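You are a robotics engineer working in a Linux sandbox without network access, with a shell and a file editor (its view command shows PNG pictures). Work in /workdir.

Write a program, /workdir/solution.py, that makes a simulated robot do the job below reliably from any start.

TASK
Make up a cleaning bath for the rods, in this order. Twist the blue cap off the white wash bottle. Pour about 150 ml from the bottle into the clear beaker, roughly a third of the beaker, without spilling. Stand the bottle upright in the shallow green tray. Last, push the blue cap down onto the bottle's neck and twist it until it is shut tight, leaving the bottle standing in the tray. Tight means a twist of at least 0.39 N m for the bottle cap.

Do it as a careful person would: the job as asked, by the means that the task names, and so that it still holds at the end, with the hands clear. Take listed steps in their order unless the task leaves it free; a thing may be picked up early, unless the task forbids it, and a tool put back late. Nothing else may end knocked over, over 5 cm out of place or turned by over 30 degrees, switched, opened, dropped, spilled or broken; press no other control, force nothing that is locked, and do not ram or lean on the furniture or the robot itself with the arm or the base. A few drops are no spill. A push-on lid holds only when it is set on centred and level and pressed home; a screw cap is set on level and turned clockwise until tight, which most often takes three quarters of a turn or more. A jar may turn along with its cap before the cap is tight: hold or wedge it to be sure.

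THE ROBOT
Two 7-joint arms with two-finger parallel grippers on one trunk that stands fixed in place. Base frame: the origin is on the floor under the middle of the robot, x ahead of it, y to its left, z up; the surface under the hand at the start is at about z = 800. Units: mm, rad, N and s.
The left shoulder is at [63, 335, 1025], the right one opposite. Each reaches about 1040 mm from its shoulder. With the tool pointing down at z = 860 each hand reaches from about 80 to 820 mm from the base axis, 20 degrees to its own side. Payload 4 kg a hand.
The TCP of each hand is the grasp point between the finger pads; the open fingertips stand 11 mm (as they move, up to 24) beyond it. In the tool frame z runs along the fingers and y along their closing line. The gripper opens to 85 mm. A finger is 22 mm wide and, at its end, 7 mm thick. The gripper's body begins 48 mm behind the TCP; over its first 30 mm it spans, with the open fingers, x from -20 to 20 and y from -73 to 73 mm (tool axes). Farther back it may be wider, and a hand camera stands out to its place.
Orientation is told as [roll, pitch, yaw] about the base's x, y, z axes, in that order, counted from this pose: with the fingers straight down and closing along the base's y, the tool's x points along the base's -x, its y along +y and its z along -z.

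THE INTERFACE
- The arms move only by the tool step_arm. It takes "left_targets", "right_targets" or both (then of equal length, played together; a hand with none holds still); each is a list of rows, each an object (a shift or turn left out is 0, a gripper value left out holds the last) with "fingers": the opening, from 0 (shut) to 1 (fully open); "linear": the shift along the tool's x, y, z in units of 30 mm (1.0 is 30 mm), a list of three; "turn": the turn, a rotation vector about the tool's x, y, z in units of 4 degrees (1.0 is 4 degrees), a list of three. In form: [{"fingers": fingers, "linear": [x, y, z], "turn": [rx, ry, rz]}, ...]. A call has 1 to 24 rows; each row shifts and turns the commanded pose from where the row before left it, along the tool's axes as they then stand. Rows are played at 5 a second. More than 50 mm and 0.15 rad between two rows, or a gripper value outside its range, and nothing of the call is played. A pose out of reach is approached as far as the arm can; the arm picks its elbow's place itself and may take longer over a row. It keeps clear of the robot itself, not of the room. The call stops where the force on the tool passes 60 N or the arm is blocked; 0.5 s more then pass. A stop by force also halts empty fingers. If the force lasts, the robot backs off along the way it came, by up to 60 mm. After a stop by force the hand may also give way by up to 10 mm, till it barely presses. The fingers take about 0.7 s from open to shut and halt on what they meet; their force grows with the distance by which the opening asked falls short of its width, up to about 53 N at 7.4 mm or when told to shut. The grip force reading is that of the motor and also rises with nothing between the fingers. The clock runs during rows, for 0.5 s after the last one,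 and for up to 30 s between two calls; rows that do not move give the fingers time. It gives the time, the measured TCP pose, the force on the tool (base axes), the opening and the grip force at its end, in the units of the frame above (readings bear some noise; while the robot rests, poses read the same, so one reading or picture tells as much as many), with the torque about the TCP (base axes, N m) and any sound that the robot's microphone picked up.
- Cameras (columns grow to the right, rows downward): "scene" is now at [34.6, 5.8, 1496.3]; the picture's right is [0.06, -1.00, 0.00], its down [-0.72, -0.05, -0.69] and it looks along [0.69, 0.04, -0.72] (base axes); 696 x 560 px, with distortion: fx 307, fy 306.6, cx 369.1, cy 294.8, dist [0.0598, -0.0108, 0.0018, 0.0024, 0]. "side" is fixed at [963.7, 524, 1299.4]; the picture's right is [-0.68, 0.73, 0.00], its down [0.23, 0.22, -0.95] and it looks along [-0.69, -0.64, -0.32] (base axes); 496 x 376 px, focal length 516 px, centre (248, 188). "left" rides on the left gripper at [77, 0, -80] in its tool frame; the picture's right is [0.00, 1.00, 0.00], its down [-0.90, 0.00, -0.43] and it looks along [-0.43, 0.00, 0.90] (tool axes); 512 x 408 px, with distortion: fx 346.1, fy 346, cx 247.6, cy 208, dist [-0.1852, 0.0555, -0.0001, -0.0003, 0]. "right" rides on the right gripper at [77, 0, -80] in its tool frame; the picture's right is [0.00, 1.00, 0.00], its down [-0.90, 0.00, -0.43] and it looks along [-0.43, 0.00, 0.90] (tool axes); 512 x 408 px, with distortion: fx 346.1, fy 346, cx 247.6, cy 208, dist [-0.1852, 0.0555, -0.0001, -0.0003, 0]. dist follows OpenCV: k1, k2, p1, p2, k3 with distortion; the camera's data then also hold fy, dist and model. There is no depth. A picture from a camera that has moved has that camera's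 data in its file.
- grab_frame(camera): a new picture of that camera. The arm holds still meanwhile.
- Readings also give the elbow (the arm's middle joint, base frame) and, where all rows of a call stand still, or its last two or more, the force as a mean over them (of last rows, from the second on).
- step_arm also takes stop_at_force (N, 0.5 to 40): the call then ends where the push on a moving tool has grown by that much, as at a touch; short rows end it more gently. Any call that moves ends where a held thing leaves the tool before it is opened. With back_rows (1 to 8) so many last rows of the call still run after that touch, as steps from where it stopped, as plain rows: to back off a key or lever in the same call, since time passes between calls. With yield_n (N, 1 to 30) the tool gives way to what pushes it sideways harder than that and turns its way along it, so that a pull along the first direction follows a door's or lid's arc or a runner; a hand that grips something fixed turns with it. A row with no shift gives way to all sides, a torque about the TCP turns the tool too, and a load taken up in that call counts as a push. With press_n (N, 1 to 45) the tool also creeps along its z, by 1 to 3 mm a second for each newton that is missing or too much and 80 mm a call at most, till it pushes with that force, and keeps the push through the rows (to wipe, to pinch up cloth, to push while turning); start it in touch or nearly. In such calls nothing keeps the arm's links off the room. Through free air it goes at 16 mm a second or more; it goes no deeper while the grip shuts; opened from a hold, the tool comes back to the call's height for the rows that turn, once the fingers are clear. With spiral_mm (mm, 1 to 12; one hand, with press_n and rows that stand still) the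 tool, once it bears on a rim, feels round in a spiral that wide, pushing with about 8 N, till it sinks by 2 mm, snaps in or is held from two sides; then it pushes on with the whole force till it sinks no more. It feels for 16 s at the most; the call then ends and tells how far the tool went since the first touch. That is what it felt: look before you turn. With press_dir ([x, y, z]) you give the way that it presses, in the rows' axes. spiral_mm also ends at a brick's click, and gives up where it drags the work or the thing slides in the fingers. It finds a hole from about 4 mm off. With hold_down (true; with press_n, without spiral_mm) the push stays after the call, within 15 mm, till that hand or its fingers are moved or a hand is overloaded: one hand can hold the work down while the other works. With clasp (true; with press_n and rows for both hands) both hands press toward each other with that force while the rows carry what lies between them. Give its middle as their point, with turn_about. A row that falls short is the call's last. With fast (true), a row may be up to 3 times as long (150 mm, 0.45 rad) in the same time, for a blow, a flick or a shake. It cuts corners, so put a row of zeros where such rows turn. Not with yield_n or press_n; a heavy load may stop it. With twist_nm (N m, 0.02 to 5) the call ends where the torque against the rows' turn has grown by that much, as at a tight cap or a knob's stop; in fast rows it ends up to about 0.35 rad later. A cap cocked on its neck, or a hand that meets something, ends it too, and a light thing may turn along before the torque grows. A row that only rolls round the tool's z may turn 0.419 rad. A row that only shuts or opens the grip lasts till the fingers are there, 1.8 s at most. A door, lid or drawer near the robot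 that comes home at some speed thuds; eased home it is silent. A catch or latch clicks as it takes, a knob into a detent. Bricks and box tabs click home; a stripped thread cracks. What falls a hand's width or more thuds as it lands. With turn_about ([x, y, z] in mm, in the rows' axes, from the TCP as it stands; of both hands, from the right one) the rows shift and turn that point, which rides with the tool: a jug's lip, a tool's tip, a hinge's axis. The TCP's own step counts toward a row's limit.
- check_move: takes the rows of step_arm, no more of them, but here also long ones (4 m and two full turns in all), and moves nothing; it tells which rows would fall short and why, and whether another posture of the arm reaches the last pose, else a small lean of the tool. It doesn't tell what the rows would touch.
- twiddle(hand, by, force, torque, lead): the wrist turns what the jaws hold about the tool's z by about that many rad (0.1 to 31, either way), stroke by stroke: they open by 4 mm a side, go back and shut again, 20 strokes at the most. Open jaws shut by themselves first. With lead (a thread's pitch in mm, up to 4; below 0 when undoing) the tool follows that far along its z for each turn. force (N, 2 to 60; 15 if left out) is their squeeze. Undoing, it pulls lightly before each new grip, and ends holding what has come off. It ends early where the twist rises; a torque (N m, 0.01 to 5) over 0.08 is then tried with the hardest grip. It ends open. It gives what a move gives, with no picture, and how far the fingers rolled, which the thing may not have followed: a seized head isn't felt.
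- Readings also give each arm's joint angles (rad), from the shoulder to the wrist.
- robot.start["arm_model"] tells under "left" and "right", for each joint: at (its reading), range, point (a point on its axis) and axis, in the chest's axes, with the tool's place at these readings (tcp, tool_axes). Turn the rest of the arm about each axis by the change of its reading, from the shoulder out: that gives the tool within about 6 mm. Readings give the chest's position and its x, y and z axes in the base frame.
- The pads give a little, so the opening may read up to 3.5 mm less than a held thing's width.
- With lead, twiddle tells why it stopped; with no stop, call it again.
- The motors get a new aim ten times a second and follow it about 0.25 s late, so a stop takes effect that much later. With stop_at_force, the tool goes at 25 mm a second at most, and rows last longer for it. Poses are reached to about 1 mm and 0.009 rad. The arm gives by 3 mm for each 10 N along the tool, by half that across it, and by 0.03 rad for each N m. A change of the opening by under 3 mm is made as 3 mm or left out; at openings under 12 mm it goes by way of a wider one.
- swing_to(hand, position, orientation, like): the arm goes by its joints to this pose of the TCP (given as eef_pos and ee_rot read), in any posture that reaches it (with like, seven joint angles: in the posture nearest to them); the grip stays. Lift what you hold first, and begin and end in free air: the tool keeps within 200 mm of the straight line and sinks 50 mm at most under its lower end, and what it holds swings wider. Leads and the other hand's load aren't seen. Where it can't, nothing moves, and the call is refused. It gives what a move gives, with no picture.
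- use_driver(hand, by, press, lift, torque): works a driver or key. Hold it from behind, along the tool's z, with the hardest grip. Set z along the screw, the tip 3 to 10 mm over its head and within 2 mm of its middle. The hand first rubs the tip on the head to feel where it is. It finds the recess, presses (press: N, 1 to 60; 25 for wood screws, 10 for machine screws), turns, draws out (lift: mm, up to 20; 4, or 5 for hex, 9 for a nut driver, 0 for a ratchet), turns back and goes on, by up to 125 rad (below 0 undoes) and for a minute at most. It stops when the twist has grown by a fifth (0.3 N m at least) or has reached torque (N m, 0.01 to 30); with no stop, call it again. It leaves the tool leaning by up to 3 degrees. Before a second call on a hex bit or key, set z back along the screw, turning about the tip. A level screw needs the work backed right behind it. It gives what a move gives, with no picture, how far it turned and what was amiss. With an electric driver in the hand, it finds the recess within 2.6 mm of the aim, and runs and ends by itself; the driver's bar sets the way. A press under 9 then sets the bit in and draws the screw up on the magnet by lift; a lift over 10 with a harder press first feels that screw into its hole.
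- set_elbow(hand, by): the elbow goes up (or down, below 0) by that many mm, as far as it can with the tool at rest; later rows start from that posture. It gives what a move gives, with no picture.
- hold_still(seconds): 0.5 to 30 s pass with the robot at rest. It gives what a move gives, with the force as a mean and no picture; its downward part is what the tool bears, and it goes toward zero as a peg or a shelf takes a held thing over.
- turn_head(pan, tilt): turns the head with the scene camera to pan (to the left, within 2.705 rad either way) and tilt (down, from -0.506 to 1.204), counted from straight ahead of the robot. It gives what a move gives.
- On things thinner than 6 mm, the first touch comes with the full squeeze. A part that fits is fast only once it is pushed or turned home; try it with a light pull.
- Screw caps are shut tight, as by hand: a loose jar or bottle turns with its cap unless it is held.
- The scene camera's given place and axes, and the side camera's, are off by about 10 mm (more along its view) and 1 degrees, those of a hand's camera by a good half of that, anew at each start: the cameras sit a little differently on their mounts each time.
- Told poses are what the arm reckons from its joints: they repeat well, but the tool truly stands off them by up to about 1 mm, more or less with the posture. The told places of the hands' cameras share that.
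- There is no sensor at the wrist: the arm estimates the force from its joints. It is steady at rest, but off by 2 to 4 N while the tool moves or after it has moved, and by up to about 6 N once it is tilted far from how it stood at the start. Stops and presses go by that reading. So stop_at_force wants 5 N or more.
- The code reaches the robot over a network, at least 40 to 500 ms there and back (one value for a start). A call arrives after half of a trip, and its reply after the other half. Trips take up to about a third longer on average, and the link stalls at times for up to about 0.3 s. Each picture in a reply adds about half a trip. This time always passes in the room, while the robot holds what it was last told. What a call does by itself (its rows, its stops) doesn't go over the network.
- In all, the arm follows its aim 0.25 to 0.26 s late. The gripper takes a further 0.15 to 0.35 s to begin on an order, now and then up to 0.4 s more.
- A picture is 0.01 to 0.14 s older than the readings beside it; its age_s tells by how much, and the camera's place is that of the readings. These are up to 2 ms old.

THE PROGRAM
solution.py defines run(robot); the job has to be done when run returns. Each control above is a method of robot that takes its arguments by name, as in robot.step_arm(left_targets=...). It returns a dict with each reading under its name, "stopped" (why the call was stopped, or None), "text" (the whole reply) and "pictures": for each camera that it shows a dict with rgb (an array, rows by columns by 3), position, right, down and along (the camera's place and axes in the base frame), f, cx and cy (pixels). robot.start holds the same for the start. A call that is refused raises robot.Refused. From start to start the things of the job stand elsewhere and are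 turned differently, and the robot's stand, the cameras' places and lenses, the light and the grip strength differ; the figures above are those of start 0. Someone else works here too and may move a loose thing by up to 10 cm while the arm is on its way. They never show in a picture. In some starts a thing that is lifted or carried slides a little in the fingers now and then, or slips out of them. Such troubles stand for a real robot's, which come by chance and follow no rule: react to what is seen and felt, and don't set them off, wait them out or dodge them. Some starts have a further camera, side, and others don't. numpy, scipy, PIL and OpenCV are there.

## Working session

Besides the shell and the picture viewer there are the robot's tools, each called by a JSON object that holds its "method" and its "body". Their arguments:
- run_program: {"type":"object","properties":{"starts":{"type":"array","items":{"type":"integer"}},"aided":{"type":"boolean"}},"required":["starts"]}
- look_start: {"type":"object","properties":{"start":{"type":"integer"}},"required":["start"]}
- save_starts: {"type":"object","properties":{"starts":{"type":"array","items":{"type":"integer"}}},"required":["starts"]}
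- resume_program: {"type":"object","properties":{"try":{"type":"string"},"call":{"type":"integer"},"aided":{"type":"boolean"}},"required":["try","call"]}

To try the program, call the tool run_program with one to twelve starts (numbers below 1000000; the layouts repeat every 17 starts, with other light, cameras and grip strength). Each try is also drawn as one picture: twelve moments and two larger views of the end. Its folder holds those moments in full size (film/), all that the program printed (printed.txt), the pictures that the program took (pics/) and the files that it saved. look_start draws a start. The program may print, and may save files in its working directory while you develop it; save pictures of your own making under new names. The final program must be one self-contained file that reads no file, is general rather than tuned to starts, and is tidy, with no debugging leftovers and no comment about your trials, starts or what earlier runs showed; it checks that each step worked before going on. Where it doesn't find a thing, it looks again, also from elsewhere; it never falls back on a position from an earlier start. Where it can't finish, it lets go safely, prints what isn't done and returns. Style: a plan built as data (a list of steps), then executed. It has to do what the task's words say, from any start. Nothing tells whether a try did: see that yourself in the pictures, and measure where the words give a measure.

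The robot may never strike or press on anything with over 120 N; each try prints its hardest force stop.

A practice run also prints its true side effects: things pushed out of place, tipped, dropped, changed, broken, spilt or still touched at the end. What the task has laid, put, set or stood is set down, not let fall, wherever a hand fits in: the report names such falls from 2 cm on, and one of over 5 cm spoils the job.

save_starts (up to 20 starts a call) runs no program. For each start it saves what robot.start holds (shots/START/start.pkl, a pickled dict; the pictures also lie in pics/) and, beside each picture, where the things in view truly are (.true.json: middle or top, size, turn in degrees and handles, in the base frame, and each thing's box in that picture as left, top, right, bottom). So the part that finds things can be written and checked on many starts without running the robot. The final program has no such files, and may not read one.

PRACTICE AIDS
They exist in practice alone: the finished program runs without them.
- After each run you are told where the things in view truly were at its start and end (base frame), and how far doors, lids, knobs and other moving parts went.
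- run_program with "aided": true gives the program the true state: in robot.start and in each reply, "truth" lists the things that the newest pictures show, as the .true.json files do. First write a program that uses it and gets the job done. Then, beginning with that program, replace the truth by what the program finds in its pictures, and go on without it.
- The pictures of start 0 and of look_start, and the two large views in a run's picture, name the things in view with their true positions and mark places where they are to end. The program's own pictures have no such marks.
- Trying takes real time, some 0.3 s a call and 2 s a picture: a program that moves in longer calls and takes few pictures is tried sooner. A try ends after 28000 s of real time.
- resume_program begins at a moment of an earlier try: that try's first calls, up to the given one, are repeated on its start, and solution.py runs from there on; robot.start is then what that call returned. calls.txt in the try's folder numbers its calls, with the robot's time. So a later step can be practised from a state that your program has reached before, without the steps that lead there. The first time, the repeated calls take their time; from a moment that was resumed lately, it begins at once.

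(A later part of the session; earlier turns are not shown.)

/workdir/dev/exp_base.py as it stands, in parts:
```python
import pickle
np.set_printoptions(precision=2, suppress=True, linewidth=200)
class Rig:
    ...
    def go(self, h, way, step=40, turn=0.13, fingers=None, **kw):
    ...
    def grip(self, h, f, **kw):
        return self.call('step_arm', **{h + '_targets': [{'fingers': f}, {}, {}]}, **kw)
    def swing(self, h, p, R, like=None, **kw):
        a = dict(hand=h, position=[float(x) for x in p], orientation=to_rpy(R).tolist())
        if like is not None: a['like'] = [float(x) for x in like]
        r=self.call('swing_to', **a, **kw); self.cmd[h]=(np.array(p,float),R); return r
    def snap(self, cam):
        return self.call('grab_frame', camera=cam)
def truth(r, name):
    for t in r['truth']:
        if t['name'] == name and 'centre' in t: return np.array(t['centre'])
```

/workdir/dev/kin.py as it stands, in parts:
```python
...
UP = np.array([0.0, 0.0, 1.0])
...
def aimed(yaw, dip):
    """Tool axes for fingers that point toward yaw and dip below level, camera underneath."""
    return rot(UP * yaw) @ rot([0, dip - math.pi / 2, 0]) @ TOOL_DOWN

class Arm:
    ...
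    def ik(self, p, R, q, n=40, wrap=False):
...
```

{"method": "run_program", "body": {"starts": [0,17,34], "aided": true}}

```text
start 0: the program ran to its end; ended at 35 s after 21 calls; force stops 0; side effects: wash bottle is still touched; picture: runs/004_start0/film.png
truly, at the start (base frame, mm): tool wash bottle middle [663.0, 4.0, 894.0], turned 134.0 degrees; cleaning beaker middle [425.0, 145.0, 855.0], turned -22.0 degrees; green rod tray top [423.0, -112.0, 804.0], turned -90.0 degrees; carbide rod blank middle [419.0, -376.0, 894.0], turned -180.0 degrees; carbide rod blank middle [335.0, -376.0, 894.0], turned -180.0 degrees; carbide rod blank middle [335.0, -418.0, 894.0], turned -110.0 degrees; oil felt tin middle [316.0, 180.0, 808.0], turned -180.0 degrees; carbide rod blank middle [335.0, -460.0, 894.0], turned -40.0 degrees; green rod tray middle [423.0, -112.0, 808.0], turned -90.0 degrees; bottle cap middle [663.0, 4.0, 983.0], turned 134.0 degrees; aluminium rod pallet middle [382.0, -418.0, 833.0], turned -180.0 degrees; felt oiling block middle [326.0, 300.0, 812.0], turned -165.0 degrees; ruby tipped master pin middle [275.0, -450.0, 852.0], turned -180.0 degrees; master pin stand middle [275.0, -450.0, 820.0], turned -180.0 degrees; bench brush middle [517.0, 397.0, 822.0], turned -160.0 degrees
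truly, at the end (base frame, mm): tool wash bottle middle [663.0, 4.0, 953.0], turned 134.0 degrees; cleaning beaker middle [425.0, 145.0, 855.0], turned -22.0 degrees; green rod tray top [423.0, -112.0, 804.0], turned -90.0 degrees; bottle cap middle [663.0, 4.0, 1043.0], turned 134.0 degrees; steel setting block middle [682.0, -232.0, 811.0], turned -180.0 degrees; green rod tray middle [423.0, -112.0, 808.0], turned -90.0 degrees; demagnetiser lid middle [936.0, -127.0, 874.0], turned to -0.0 degrees (shut 0.0, open 105.0); carbide rod blank middle [419.0, -376.0, 894.0], turned -180.0 degrees; carbide rod blank middle [335.0, -376.0, 894.0], turned -180.0 degrees; carbide rod blank middle [335.0, -418.0, 894.0], turned -110.0 degrees; station emergency stop middle [1004.0, 137.0, 899.0], slid to 0.0 (shut 0.0, open 6.0); wiping cloth middle [708.0, 342.0, 801.0], its own corners [[784.0, 437.0, 802.0], [619.0, 418.0, 801.0], [634.0, 252.0, 801.0], [800.0, 270.0, 801.0]], 100% lying open; carbide rod blank middle [335.0, -460.0, 894.0], turned -40.0 degrees; aluminium rod pallet middle [382.0, -418.0, 833.0], turned -180.0 degrees; fluted ball-nose rod middle [958.0, -261.0, 906.0], turned -180.0 degrees; oil felt tin middle [316.0, 180.0, 808.0], turned -180.0 degrees
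truly, parts that move: station power selector turns from 0 (shut) to 60 (open) degrees: 60 at the start, 60 to 60 on the way, 60 at the end; reset button slides from 0 (shut) to 4 (open) mm: -0 at the start, -0 to -0 on the way, -0 at the end; demag button slides from 0 (shut) to 4 (open) mm: -0 at the start, -0 to -0 on the way, -0 at the end; station emergency stop slides from 0 (shut) to 6 (open) mm: 0 at the start, 0 to 0 on the way, 0 at the end; demagnetiser lid turns from 0 (shut) to 105 (open) degrees: -0 at the start, -0 to -0 on the way, -0 at the end
]
TRUE 10 [{'name': 'tool wash bottle', 'centre': [663.0, 4.0, 904.0], 'size': [74.0, 74.0, 188.0], 'yaw': 134.0, 'tilt': 0, 'foot_top_z': [810.0, 998.0]}]
10 step_arm 21.9 stop None [] 
    left: [663.3, 4.1, 919.9] [-0.002, -1.047, -1.569] F[-0.1, 1.2, -5.5] T[-0.34, -0.39, -0.02] o70.8 g52.3 q[0.045, 0.99, -0.099, 1.206, -1.103, 1.155, -1.072]
    err [ 0.3  0.1 -0.1] [0.01 0.06 0.  ]
TRUE 20 [{'name': 'tool wash bottle', 'centre': [663.0, 4.0, 914.0], 'size': [74.0, 74.0, 188.0], 'yaw': 134.0, 'tilt': 0, 'foot_top_z': [820.0, 1008.0]}]
12 step_arm 23.6 stop None [] 
    left: [663.0, 4.0, 929.3] [0.0, -1.047, -1.571] F[-1.6, -0.8, -4.7] T[-0.09, -0.39, 0.15] o70.8 g52.2 q[0.045, 0.976, -0.098, 1.203, -1.098, 1.164, -1.089]
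    err [ 0.   0.  -0.7] [ 0.01 -0.   -0.01]
TRUE 30 [{'name': 'tool wash bottle', 'centre': [663.0, 4.0, 923.0], 'size': [74.0, 74.0, 188.0], 'yaw': 134.0, 'tilt': 0, 'foot_top_z': [829.0, 1017.0]}]
14 step_arm 25.4 stop None [] 
    left: [662.9, 4.5, 944.9] [0.0, -1.047, -1.571] F[-1.6, 0.8, -3.5] T[-0.11, -0.39, 0.02] o70.8 g52.4 q[0.047, 0.953, -0.096, 1.194, -1.091, 1.18, -1.117]
    err [-0.1  0.5 -0.1] [ 0.01 -0.   -0.01]
TRUE 45 [{'name': 'tool wash bottle', 'centre': [663.0, 4.0, 938.0], 'size': [74.0, 74.0, 188.0], 'yaw': 134.0, 'tilt': 0, 'foot_top_z': [844.0, 1033.0]}]
16 step_arm 27.3 stop None [] 
    left: [663.2, 4.7, 959.7] [0.0, -1.047, -1.573] F[-0.5, -0.1, -4.7] T[-0.01, -0.45, 0.03] o70.8 g52.4 q[0.049, 0.932, -0.093, 1.183, -1.082, 1.194, -1.147]
    err [ 0.2  0.7 -0.3] [ 0.01 -0.   -0.13]
TRUE 60 [{'name': 'tool wash bottle', 'centre': [663.0, 4.0, 953.0], 'size': [74.0, 74.0, 188.0], 'yaw': 134.0, 'tilt': 0, 'foot_top_z': [859.0, 1047.0]}]
18 step_arm 30.7 stop None [] 
    left: [563.3, 4.2, 959.7] [0.002, -1.047, -1.571] F[-2.2, 1.1, -3.5] T[0.0, -0.46, 0.29] o70.8 g52.5 q[0.016, 0.749, -0.157, 1.611, -1.173, 1.052, -0.923]
    err [ 0.3  0.2 -0.3] [ 0.01 -0.06  0.09]
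TRUE 60 [{'name': 'tool wash bottle', 'centre': [563.0, 4.0, 953.0], 'size': [74.0, 74.0, 188.0], 'yaw': 134.0, 'tilt': 0, 'foot_top_z': [859.0, 1047.0]}]
20 step_arm 34.2 stop None [] 
    left: [662.7, 4.2, 959.2] [-0.002, -1.047, -1.571] F[-3.5, -0.1, -4.0] T[-0.02, -0.49, 0.45] o70.8 g53.0 q[0.044, 0.934, -0.103, 1.183, -1.075, 1.19, -1.148]
    err [-0.3  0.2 -0.8] [ 0.01  0.06 -0.11]
TRUE 60 [{'name': 'tool wash bottle', 'centre': [663.0, 4.0, 953.0], 'size': [74.0, 74.0, 188.0], 'yaw': 134.0, 'tilt': 0, 'foot_top_z': [859.0, 1047.0]}]

start 17: the program ran to its end; ended at 31 s after 21 calls; force stops 0; side effects: none; picture: runs/004_start17/film.png
truly, at the start (base frame, mm): tool wash bottle middle [663.0, 4.0, 894.0], turned 134.0 degrees; cleaning beaker middle [425.0, 145.0, 855.0], turned -22.0 degrees; green rod tray top [423.0, -112.0, 804.0], turned -90.0 degrees; oil felt tin middle [316.0, 180.0, 808.0], turned 180.0 degrees; carbide rod blank middle [335.0, -376.0, 894.0], turned 180.0 degrees; carbide rod blank middle [419.0, -376.0, 894.0], turned 180.0 degrees; felt oiling block middle [326.0, 300.0, 812.0], turned -165.0 degrees; carbide rod blank middle [335.0, -418.0, 894.0], turned -110.0 degrees; bottle cap middle [663.0, 4.0, 983.0], turned 134.0 degrees; green rod tray middle [423.0, -112.0, 808.0], turned -90.0 degrees; carbide rod blank middle [335.0, -460.0, 894.0], turned -40.0 degrees; bench brush middle [517.0, 397.0, 822.0], turned -160.0 degrees; aluminium rod pallet middle [382.0, -418.0, 833.0], turned 180.0 degrees
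truly, at the end (base frame, mm): tool wash bottle middle [664.0, -47.0, 894.0], turned 136.0 degrees; cleaning beaker middle [425.0, 145.0, 855.0], turned -22.0 degrees; green rod tray top [423.0, -112.0, 804.0], turned -90.0 degrees; bottle cap middle [664.0, -47.0, 983.0], turned 136.0 degrees; reset button middle [890.0, 105.0, 882.0], slid to -0.0 (shut 0.0, open 4.0); steel setting block middle [682.0, -232.0, 811.0], turned 180.0 degrees; green rod tray middle [423.0, -112.0, 808.0], turned -90.0 degrees; stop button middle [943.0, 111.0, 882.0], slid to -0.0 (shut 0.0, open 4.0); demagnetiser lid middle [936.0, -127.0, 874.0], turned to -0.0 degrees (shut 0.0, open 105.0); station emergency stop middle [1004.0, 137.0, 899.0], slid to 0.0 (shut 0.0, open 6.0); wiping cloth middle [708.0, 341.0, 801.0], its own corners [[784.0, 436.0, 802.0], [619.0, 418.0, 801.0], [634.0, 252.0, 801.0], [800.0, 270.0, 801.0]], 100% lying open; carbide rod blank middle [335.0, -376.0, 894.0], turned 180.0 degrees; carbide rod blank middle [419.0, -376.0, 894.0], turned 180.0 degrees; fluted ball-nose rod middle [958.0, -261.0, 906.0], turned 180.0 degrees; carbide rod blank middle [335.0, -418.0, 894.0], turned -110.0 degrees; oil felt tin middle [316.0, 180.0, 808.0], turned 180.0 degrees
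truly, parts that move: station power selector turns from 0 (shut) to 60 (open) degrees: 60 at the start, 60 to 60 on the way, 60 at the end; reset button slides from 0 (shut) to 4 (open) mm: -0 at the start, -0 to -0 on the way, -0 at the end; demag button slides from 0 (shut) to 4 (open) mm: -0 at the start, -0 to -0 on the way, -0 at the end; stop button slides from 0 (shut) to 4 (open) mm: -0 at the start, -0 to -0 on the way, -0 at the end; station emergency stop slides from 0 (shut) to 6 (open) mm: 0 at the start, 0 to 0 on the way, 0 at the end; demagnetiser lid turns from 0 (shut) to 105 (open) degrees: -0 at the start, -0 to -0 on the way, -0 at the end
left: [663.0, 3.4, 919.8] [-0.001, -1.046, -1.571] F[-0.3, 2.5, -4.1] T[-0.35, 0.15, 0.03] o71.2 g52.1 q[0.003, 0.997, -0.192, 1.204, -1.031, 1.11, -1.1]
    err [ 0.  -0.6 -0.2] [ 0.07  0.03 -0.06]
TRUE 20 [{'name': 'tool wash bottle', 'centre': [663.0, 3.0, 914.0], 'size': [74.0, 74.0, 188.0], 'yaw': 134.0, 'tilt': 0, 'foot_top_z': [820.0, 1008.0]}]
12 step_arm 20.9 stop None [] 
    left: [663.2, 4.3, 929.4] [-0.001, -1.046, -1.569] F[1.3, 1.9, -2.9] T[-0.18, 0.24, -0.14] o71.2 g51.4 q[0.003, 0.983, -0.19, 1.199, -1.026, 1.121, -1.119]
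    err [ 0.2  0.3 -0.6] [0.07 0.03 0.05]
TRUE 30 [{'name': 'tool wash bottle', 'centre': [663.0, 4.0, 924.0], 'size': [74.0, 74.0, 188.0], 'yaw': 134.0, 'tilt': 0, 'foot_top_z': [829.0, 1018.0]}]
   >> ['stopped in row 3 (left hand): the held thing left the tool; the commanded pose is now the measured one']
14 step_arm 23.4 stop stopped in row 3 (left hand): the held thing left the tool; the commanded pose is now the measured one [] 
    left: [663.3, 6.4, 947.4] [0.016, -1.046, -1.581] F[-0.6, 4.0, 2.4] T[-0.19, 0.08, 0.25] o0.0 g39.6 q[0.0, 0.951, -0.188, 1.201, -1.023, 1.129, -1.138]
    err [0.3 2.4 2.4] [ 0.07 -0.46  0.21]
TRUE 45 [{'name': 'tool wash bottle', 'centre': [664.0, -47.0, 894.0], 'size': [74.0, 74.0, 188.0], 'yaw': 136.0, 'tilt': 0, 'foot_top_z': [800.0, 988.0]}]
16 step_arm 24.9 stop None [] 
    left: [663.8, 3.8, 960.6] [-0.002, -1.048, -1.565] F[-0.4, 2.3, 1.7] T[-0.27, 0.21, 0.11] o0.0 g39.8 q[0.007, 0.939, -0.185, 1.183, -1.016, 1.148, -1.176]
    err [ 0.8 -0.2  0.6] [-0.05  0.06  0.23]
TRUE 60 [{'name': 'tool wash bottle', 'centre': [664.0, -47.0, 894.0], 'size': [74.0, 74.0, 188.0], 'yaw': 136.0, 'tilt': 0, 'foot_top_z': [800.0, 988.0]}]
18 step_arm 27.7 stop None [] 
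    left: [563.6, 4.0, 960.6] [-0.002, -1.047, -1.564] F[-0.6, 3.5, 1.3] T[-0.51, 0.25, 0.05] o0.0 g39.8 q[-0.047, 0.757, -0.258, 1.611, -1.121, 0.997, -0.953]
    err [0.6 0.  0.6] [0.01 0.06 0.29]
TRUE 60 [{'name': 'tool wash bottle', 'centre': [664.0, -47.0, 894.0], 'size': [74.0, 74.0, 188.0], 'yaw': 136.0, 'tilt': 0, 'foot_top_z': [800.0, 988.0]}]
20 step_arm 30.6 stop None [] 
    left: [663.3, 4.2, 960.3] [-0.004, -1.045, -1.564] F[1.1, 2.5, 3.1] T[-0.04, 0.27, -0.01] o0.0 g39.2 q[0.003, 0.939, -0.188, 1.182, -1.012, 1.148, -1.178]
    err [0.3 0.2 0.3] [0.13 0.12 0.19]
TRUE 60 [{'name': 'tool wash bottle', 'centre': [664.0, -47.0, 894.0], 'size': [74.0, 74.0, 188.0], 'yaw': 136.0, 'tilt': 0, 'foot_top_z': [800.0, 988.0]}]

start 34: the program ran to its end; ended at 32 s after 21 calls; force stops 0; side effects: wash bottle is still touched; picture: runs/004_start34/film.png
truly, at the start (base frame, mm): tool wash bottle middle [663.0, 4.0, 894.0], turned 134.0 degrees; cleaning beaker middle [425.0, 145.0, 855.0], turned -22.0 degrees; green rod tray top [423.0, -112.0, 804.0], turned -90.0 degrees; carbide rod blank middle [419.0, -376.0, 894.0], turned 180.0 degrees; carbide rod blank middle [335.0, -376.0, 894.0], turned 180.0 degrees; bottle cap middle [663.0, 4.0, 983.0], turned 134.0 degrees; carbide rod blank middle [335.0, -418.0, 894.0], turned -110.0 degrees; green rod tray middle [423.0, -112.0, 808.0], turned -90.0 degrees; oil felt tin middle [316.0, 180.0, 808.0], turned 180.0 degrees; carbide rod blank middle [335.0, -460.0, 894.0], turned -40.0 degrees; aluminium rod pallet middle [382.0, -418.0, 833.0], turned 180.0 degrees; felt oiling block middle [326.0, 300.0, 812.0], turned -165.0 degrees; bench brush middle [517.0, 397.0, 822.0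], turned -160.0 degrees; ruby tipped master pin middle [275.0, -450.0, 852.0], turned 180.0 degrees; master pin stand middle [275.0, -450.0, 820.0], turned 180.0 degrees; steel setting block middle [682.0, -232.0, 811.0], turned 180.0 degrees
truly, at the end (base frame, mm): tool wash bottle middle [663.0, 4.0, 953.0], turned 135.0 degrees; cleaning beaker middle [425.0, 145.0, 855.0], turned -22.0 degrees; green rod tray top [423.0, -112.0, 804.0], turned -90.0 degrees; bottle cap middle [663.0, 4.0, 1043.0], turned 135.0 degrees; steel setting block middle [682.0, -232.0, 811.0], turned 180.0 degrees; carbide rod blank middle [419.0, -376.0, 894.0], turned 180.0 degrees; carbide rod blank middle [335.0, -376.0, 894.0], turned 180.0 degrees; green rod tray middle [423.0, -112.0, 808.0], turned -90.0 degrees; demagnetiser lid middle [936.0, -127.0, 874.0], turned to -0.0 degrees (shut 0.0, open 105.0); carbide rod blank middle [335.0, -418.0, 894.0], turned -110.0 degrees; carbide rod blank middle [335.0, -460.0, 894.0], turned -40.0 degrees; aluminium rod pallet middle [382.0, -418.0, 833.0], turned 180.0 degrees; station emergency stop middle [1004.0, 137.0, 899.0], slid to 0.0 (shut 0.0, open 6.0); wiping cloth middle [708.0, 341.0, 801.0], its own corners [[784.0, 436.0, 802.0], [619.0, 418.0, 801.0], [634.0, 252.0, 801.0], [800.0, 270.0, 801.0]], 100% lying open; ruby tipped master pin middle [275.0, -450.0, 852.0], turned 180.0 degrees; fluted ball-nose rod middle [958.0, -261.0, 906.0], turned 180.0 degrees
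truly, parts that move: station power selector turns from 0 (shut) to 60 (open) degrees: 60 at the start, 60 to 60 on the way, 60 at the end; reset button slides from 0 (shut) to 4 (open) mm: -0 at the start, -0 to -0 on the way, -0 at the end; demag button slides from 0 (shut) to 4 (open) mm: -0 at the start, -0 to -0 on the way, -0 at the end; stop button slides from 0 (shut) to 4 (open) mm: -0 at the start, -0 to -0 on the way, -0 at the end; blow button slides from 0 (shut) to 4 (open) mm: -0 at the start, -0 to -0 on the way, -0 at the end; station emergency stop slides from 0 (shut) to 6 (open) mm: 0 at the start, 0 to 0 on the way, 0 at the end; demagnetiser lid turns from 0 (shut) to 105 (open) degrees: -0 at the start, -0 to -0 on the way, -0 at the end
9]
TRUE 10 [{'name': 'tool wash bottle', 'centre': [663.0, 4.0, 904.0], 'size': [74.0, 74.0, 188.0], 'yaw': 135.0, 'tilt': 0, 'foot_top_z': [810.0, 998.0]}]
10 step_arm 21.4 stop None [] 
    left: [663.3, 4.5, 920.2] [0.002, -1.047, -1.571] F[1.1, 0.4, -6.9] T[-0.25, 0.23, 0.0] o70.7 g51.6 q[-0.286, 1.175, -0.904, 1.19, -0.307, 0.846, -1.484]
    err [0.3 0.5 0.2] [ 0.01 -0.06  0.09]
TRUE 20 [{'name': 'tool wash bottle', 'centre': [663.0, 4.0, 914.0], 'size': [74.0, 74.0, 188.0], 'yaw': 135.0, 'tilt': 0, 'foot_top_z': [820.0, 1008.0]}]
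12 step_arm 22.8 stop None [] 
    left: [663.0, 3.8, 929.7] [0.003, -1.047, -1.574] F[0.0, -0.2, -7.4] T[-0.43, 0.24, 0.17] o70.7 g52.1 q[-0.284, 1.159, -0.902, 1.187, -0.311, 0.857, -1.494]
    err [ 0.  -0.2 -0.3] [ 0.01 -0.09 -0.03]
TRUE 30 [{'name': 'tool wash bottle', 'centre': [663.0, 3.0, 924.0], 'size': [74.0, 74.0, 188.0], 'yaw': 135.0, 'tilt': 0, 'foot_top_z': [830.0, 1018.0]}]
14 step_arm 24.3 stop None [] 
    left: [663.2, 3.9, 944.5] [0.004, -1.047, -1.572] F[2.0, -0.2, -6.4] T[-0.28, 0.35, -0.17] o70.7 g51.9 q[-0.283, 1.134, -0.902, 1.18, -0.318, 0.874, -1.511]
    err [ 0.2 -0.1 -0.5] [ 0.01 -0.11  0.13]
TRUE 45 [{'name': 'tool wash bottle', 'centre': [663.0, 4.0, 938.0], 'size': [74.0, 74.0, 188.0], 'yaw': 135.0, 'tilt': 0, 'foot_top_z': [844.0, 1032.0]}]
16 step_arm 25.8 stop None [] 
    left: [662.9, 3.6, 959.5] [0.004, -1.047, -1.572] F[1.0, -0.6, -5.8] T[-0.11, 0.35, 0.28] o70.7 g52.0 q[-0.281, 1.11, -0.901, 1.169, -0.325, 0.895, -1.531]
    err [-0.1 -0.4 -0.5] [ 0.01 -0.11  0.13]
TRUE 60 [{'name': 'tool wash bottle', 'centre': [663.0, 4.0, 954.0], 'size': [74.0, 74.0, 188.0], 'yaw': 135.0, 'tilt': 0, 'foot_top_z': [860.0, 1048.0]}]
18 step_arm 28.7 stop None [] 
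    left: [563.0, 4.3, 959.9] [0.004, -1.047, -1.572] F[0.4, 0.7, -6.0] T[-0.13, 0.28, 0.25] o70.7 g51.9 q[-0.429, 1.005, -1.011, 1.595, -0.387, 0.637, -1.452]
    err [ 0.   0.3 -0.1] [ 0.01 -0.11  0.13]
TRUE 60 [{'name': 'tool wash bottle', 'centre': [563.0, 4.0, 954.0], 'size': [74.0, 74.0, 188.0], 'yaw': 135.0, 'tilt': 0, 'foot_top_z': [860.0, 1048.0]}]
20 step_arm 31.8 stop None [] 
    left: [663.3, 4.0, 959.2] [0.002, -1.047, -1.572] F[1.7, 0.8, -6.9] T[-0.36, 0.3, -0.02] o70.7 g51.3 q[-0.283, 1.114, -0.902, 1.168, -0.321, 0.895, -1.532]
    err [ 0.3  0.  -0.8] [ 0.01 -0.06  0.03]
TRUE 60 [{'name': 'tool wash bottle', 'centre': [663.0, 4.0, 953.0], 'size': [74.0, 74.0, 188.0], 'yaw': 135.0, 'tilt': 0, 'foot_top_z': [859.0, 1047.0]}]
```

```bash
cd /workdir/runs; for d in $(ls -d * | tail -3); do echo $d; grep -E "TRUE|>>|left:" $d/printed.txt | cut -c1-190 | sed 's/q\[.*//; s/name.*centre//; s/.size.*188.0\]//'; done
```

```text
004_start0
    left: [663.2, 113.9, 989.8] [-0.005, -1.044, -1.571] F[-0.3, 0.9, -0.6] T[-0.26, -0.43, -0.02] o85.2 g0.1 
    left: [662.8, 93.0, 900.0] [-0.003, -1.047, -1.569] F[-0.9, 1.4, -0.9] T[-0.33, -0.39, 0.1] o85.2 g0.0 
    left: [663.4, 3.8, 900.0] [-0.005, -1.045, -1.569] F[-1.8, 1.2, 0.4] T[-0.14, -0.4, 0.26] o85.2 g0.0 
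    left: [663.1, 4.1, 900.4] [0.0, -1.047, -1.573] F[-2.1, 1.0, 0.2] T[-0.21, -0.47, 0.33] o70.8 g52.5 
    left: [662.8, 4.0, 903.3] [-0.004, -1.046, -1.567] F[-1.8, 0.5, -5.8] T[-0.34, -0.52, 0.21] o70.8 g52.7 
TRUE 5 [{'': [663.0, 4.0, 897.0], , 'yaw': 134.0, 'tilt': 0, 'foot_top_z': [803.0, 992.0]}]
    left: [662.8, 4.0, 910.3] [0.0, -1.047, -1.572] F[-2.4, 0.8, -5.3] T[-0.24, -0.53, 0.21] o70.8 g52.3 
TRUE 10 [{'': [663.0, 4.0, 904.0], , 'yaw': 134.0, 'tilt': 0, 'foot_top_z': [810.0, 998.0]}]
    left: [663.3, 4.1, 919.9] [-0.002, -1.047, -1.569] F[-0.1, 1.2, -5.5] T[-0.34, -0.39, -0.02] o70.8 g52.3 
TRUE 20 [{'': [663.0, 4.0, 914.0], , 'yaw': 134.0, 'tilt': 0, 'foot_top_z': [820.0, 1008.0]}]
    left: [663.0, 4.0, 929.3] [0.0, -1.047, -1.571] F[-1.6, -0.8, -4.7] T[-0.09, -0.39, 0.15] o70.8 g52.2 
TRUE 30 [{'': [663.0, 4.0, 923.0], , 'yaw': 134.0, 'tilt': 0, 'foot_top_z': [829.0, 1017.0]}]
    left: [662.9, 4.5, 944.9] [0.0, -1.047, -1.571] F[-1.6, 0.8, -3.5] T[-0.11, -0.39, 0.02] o70.8 g52.4 
TRUE 45 [{'': [663.0, 4.0, 938.0], , 'yaw': 134.0, 'tilt': 0, 'foot_top_z': [844.0, 1033.0]}]
    left: [663.2, 4.7, 959.7] [0.0, -1.047, -1.573] F[-0.5, -0.1, -4.7] T[-0.01, -0.45, 0.03] o70.8 g52.4 
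TRUE 60 [{'': [663.0, 4.0, 953.0], , 'yaw': 134.0, 'tilt': 0, 'foot_top_z': [859.0, 1047.0]}]
    left: [563.3, 4.2, 959.7] [0.002, -1.047, -1.571] F[-2.2, 1.1, -3.5] T[0.0, -0.46, 0.29] o70.8 g52.5 
TRUE 60 [{'': [563.0, 4.0, 953.0], , 'yaw': 134.0, 'tilt': 0, 'foot_top_z': [859.0, 1047.0]}]
    left: [662.7, 4.2, 959.2] [-0.002, -1.047, -1.571] F[-3.5, -0.1, -4.0] T[-0.02, -0.49, 0.45] o70.8 g53.0 
TRUE 60 [{'': [663.0, 4.0, 953.0], , 'yaw': 134.0, 'tilt': 0, 'foot_top_z': [859.0, 1047.0]}]
004_start17
    left: [662.9, 113.9, 989.8] [-0.002, -1.045, -1.569] F[-0.5, 0.9, 3.8] T[0.1, 0.13, 0.24] o85.2 g0.1 
    left: [662.8, 93.7, 900.1] [0.0, -1.047, -1.573] F[0.4, 1.1, 2.7] T[0.11, 0.22, 0.03] o85.2 g0.0 
    left: [662.8, 3.8, 899.5] [-0.002, -1.045, -1.571] F[-1.2, 2.4, 3.1] T[-0.01, 0.06, 0.31] o85.2 g0.0 
    left: [663.1, 3.8, 899.7] [-0.003, -1.045, -1.567] F[-1.4, 2.6, 3.0] T[0.03, 0.05, 0.39] o71.2 g51.9 
    left: [662.9, 4.1, 903.2] [-0.005, -1.043, -1.566] F[-1.1, 0.9, -3.1] T[-0.18, 0.12, 0.2] o71.2 g51.0 
TRUE 5 [{'': [663.0, 3.0, 897.0], , 'yaw': 134.0, 'tilt': 0, 'foot_top_z': [803.0, 992.0]}]
    left: [662.8, 4.2, 909.6] [-0.001, -1.046, -1.569] F[0.3, 3.7, -3.5] T[-0.42, 0.21, -0.05] o71.2 g52.2 
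TRUE 10 [{'': [663.0, 4.0, 904.0], , 'yaw': 134.0, 'tilt': 0, 'foot_top_z': [810.0, 998.0]}]
    left: [663.0, 3.4, 919.8] [-0.001, -1.046, -1.571] F[-0.3, 2.5, -4.1] T[-0.35, 0.15, 0.03] o71.2 g52.1 
TRUE 20 [{'': [663.0, 3.0, 914.0], , 'yaw': 134.0, 'tilt': 0, 'foot_top_z': [820.0, 1008.0]}]
    left: [663.2, 4.3, 929.4] [-0.001, -1.046, -1.569] F[1.3, 1.9, -2.9] T[-0.18, 0.24, -0.14] o71.2 g51.4 
TRUE 30 [{'': [663.0, 4.0, 924.0], , 'yaw': 134.0, 'tilt': 0, 'foot_top_z': [829.0, 1018.0]}]
   >> ['stopped in row 3 (left hand): the held thing left the tool; the commanded pose is now the measured one']
    left: [663.3, 6.4, 947.4] [0.016, -1.046, -1.581] F[-0.6, 4.0, 2.4] T[-0.19, 0.08, 0.25] o0.0 g39.6 
TRUE 45 [{'': [664.0, -47.0, 894.0], , 'yaw': 136.0, 'tilt': 0, 'foot_top_z': [800.0, 988.0]}]
    left: [663.8, 3.8, 960.6] [-0.002, -1.048, -1.565] F[-0.4, 2.3, 1.7] T[-0.27, 0.21, 0.11] o0.0 g39.8 
TRUE 60 [{'': [664.0, -47.0, 894.0], , 'yaw': 136.0, 'tilt': 0, 'foot_top_z': [800.0, 988.0]}]
    left: [563.6, 4.0, 960.6] [-0.002, -1.047, -1.564] F[-0.6, 3.5, 1.3] T[-0.51, 0.25, 0.05] o0.0 g39.8 
TRUE 60 [{'': [664.0, -47.0, 894.0], , 'yaw': 136.0, 'tilt': 0, 'foot_top_z': [800.0, 988.0]}]
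    left: [663.3, 4.2, 960.3] [-0.004, -1.045, -1.564] F[1.1, 2.5, 3.1] T[-0.04, 0.27, -0.01] o0.0 g39.2 
TRUE 60 [{'': [664.0, -47.0, 894.0], , 'yaw': 136.0, 'tilt': 0, 'foot_top_z': [800.0, 988.0]}]
004_start34
    left: [663.2, 114.0, 989.8] [0.002, -1.047, -1.576] F[0.7, -1.2, -1.5] T[-0.16, 0.38, 0.1] o85.3 g0.1 
    left: [662.5, 93.7, 899.9] [0.0, -1.049, -1.574] F[1.1, -0.3, -0.6] T[-0.01, 0.27, 0.25] o85.3 g0.1 
    left: [663.3, 3.6, 899.4] [0.0, -1.045, -1.574] F[2.2, -0.2, -1.8] T[-0.41, 0.37, 0.08] o85.3 g0.2 
    left: [662.9, 3.8, 899.7] [0.004, -1.047, -1.573] F[1.9, -0.7, -1.9] T[-0.29, 0.32, 0.01] o70.7 g51.3 
    left: [662.7, 3.6, 903.1] [0.002, -1.045, -1.571] F[2.4, 0.9, -5.7] T[-0.29, 0.4, -0.04] o70.7 g52.0 
TRUE 5 [{'': [663.0, 3.0, 898.0], , 'yaw': 134.0, 'tilt': 0, 'foot_top_z': [804.0, 992.0]}]
    left: [662.8, 3.6, 909.8] [0.002, -1.047, -1.571] F[1.8, -1.9, -7.1] T[-0.13, 0.19, -0.07] o70.7 g51.5 
TRUE 10 [{'': [663.0, 4.0, 904.0], , 'yaw': 135.0, 'tilt': 0, 'foot_top_z': [810.0, 998.0]}]
    left: [663.3, 4.5, 920.2] [0.002, -1.047, -1.571] F[1.1, 0.4, -6.9] T[-0.25, 0.23, 0.0] o70.7 g51.6 
TRUE 20 [{'': [663.0, 4.0, 914.0], , 'yaw': 135.0, 'tilt': 0, 'foot_top_z': [820.0, 1008.0]}]
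    left: [663.0, 3.8, 929.7] [0.003, -1.047, -1.574] F[0.0, -0.2, -7.4] T[-0.43, 0.24, 0.17] o70.7 g52.1 
TRUE 30 [{'': [663.0, 3.0, 924.0], , 'yaw': 135.0, 'tilt': 0, 'foot_top_z': [830.0, 1018.0]}]
    left: [663.2, 3.9, 944.5] [0.004, -1.047, -1.572] F[2.0, -0.2, -6.4] T[-0.28, 0.35, -0.17] o70.7 g51.9 
TRUE 45 [{'': [663.0, 4.0, 938.0], , 'yaw': 135.0, 'tilt': 0, 'foot_top_z': [844.0, 1032.0]}]
    left: [662.9, 3.6, 959.5] [0.004, -1.047, -1.572] F[1.0, -0.6, -5.8] T[-0.11, 0.35, 0.28] o70.7 g52.0 
TRUE 60 [{'': [663.0, 4.0, 954.0], , 'yaw': 135.0, 'tilt': 0, 'foot_top_z': [860.0, 1048.0]}]
    left: [563.0, 4.3, 959.9] [0.004, -1.047, -1.572] F[0.4, 0.7, -6.0] T[-0.13, 0.28, 0.25] o70.7 g51.9 
TRUE 60 [{'': [563.0, 4.0, 954.0], , 'yaw': 135.0, 'tilt': 0, 'foot_top_z': [860.0, 1048.0]}]
    left: [663.3, 4.0, 959.2] [0.002, -1.047, -1.572] F[1.7, 0.8, -6.9] T[-0.36, 0.3, -0.02] o70.7 g51.3 
TRUE 60 [{'': [663.0, 4.0, 953.0], , 'yaw': 135.0, 'tilt': 0, 'foot_top_z': [859.0, 1047.0]}]
```

```bash
cd /workdir/dev; python3 - <<'E'
s=open('exp_base.py').read()
s=s.replace("import pickle\n","import pickle, builtins\nLOG=open('log.txt','w')\ndef print(*a): builtins.print(*a,file=LOG,flush=True)\nsay=builtins.print\n")
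open('exp_base.py','w').write(s)
E
cat > e4.py <<'E'
def run(robot):
    g = Rig(robot); S = robot.start
    A = Arm(S['arm_model']['left'], np.array(S['chest position']))
    B = truth(S,'tool wash bottle'); B[2]=900
    yaw = math.radians(-90); R = aimed(yaw, math.radians(30))
    u = np.array([math.cos(yaw), math.sin(yaw), 0])
    pre = B - 110 * u + UP * 90
    q = A.ik(pre, R, A.at, 100, True)
    g.swing('left', pre, R, q)
    g.go('left', [(B - 90 * u, R)])
    def tb():
        r=g.snap('left'); t=[t for t in r['truth'] if t['name']=='tool wash bottle']; return t[0] if t else None
    for k,(depth,z) in enumerate([(5,890),(0,900),(5,890),(0,900)]):
        t=tb()
        if t is None or t['tilt']>3: say('tipped',t); return
        B=np.array(t['centre']); B[2]=z
        g.go('left', [(B-90*u, R),(B+depth*u, R)], 20, fingers=1)
        g.grip('left', 0)
        G=B+depth*u
        r=g.go('left', [(G + 60 * UP, R)], 20)
        what='lift'
        if not r['stopped']:
            what='carry'
            r=g.go('left', [(G + 140 * UP, R),(G + 140 * UP+[-150,0,0], R),(G + 60 * UP, R),(G+5*UP,R)], 25)
        t=tb()
        say(k,depth,what,'t',r['time_s'],'LOST' if r['stopped'] else 'ok',r['left_eef_pos'],r['left_opening'],t and (np.array(t['centre'])-r['left_eef_pos'],t['tilt']))
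        if not r['stopped']: g.go('left', [(G, R)], 5)
        g.grip('left', 1)
        g.go('left', [(B-90*u, R)], 20)
E
cat kin.py exp_base.py e4.py > ../solution.py
```

```text
(no output)
```

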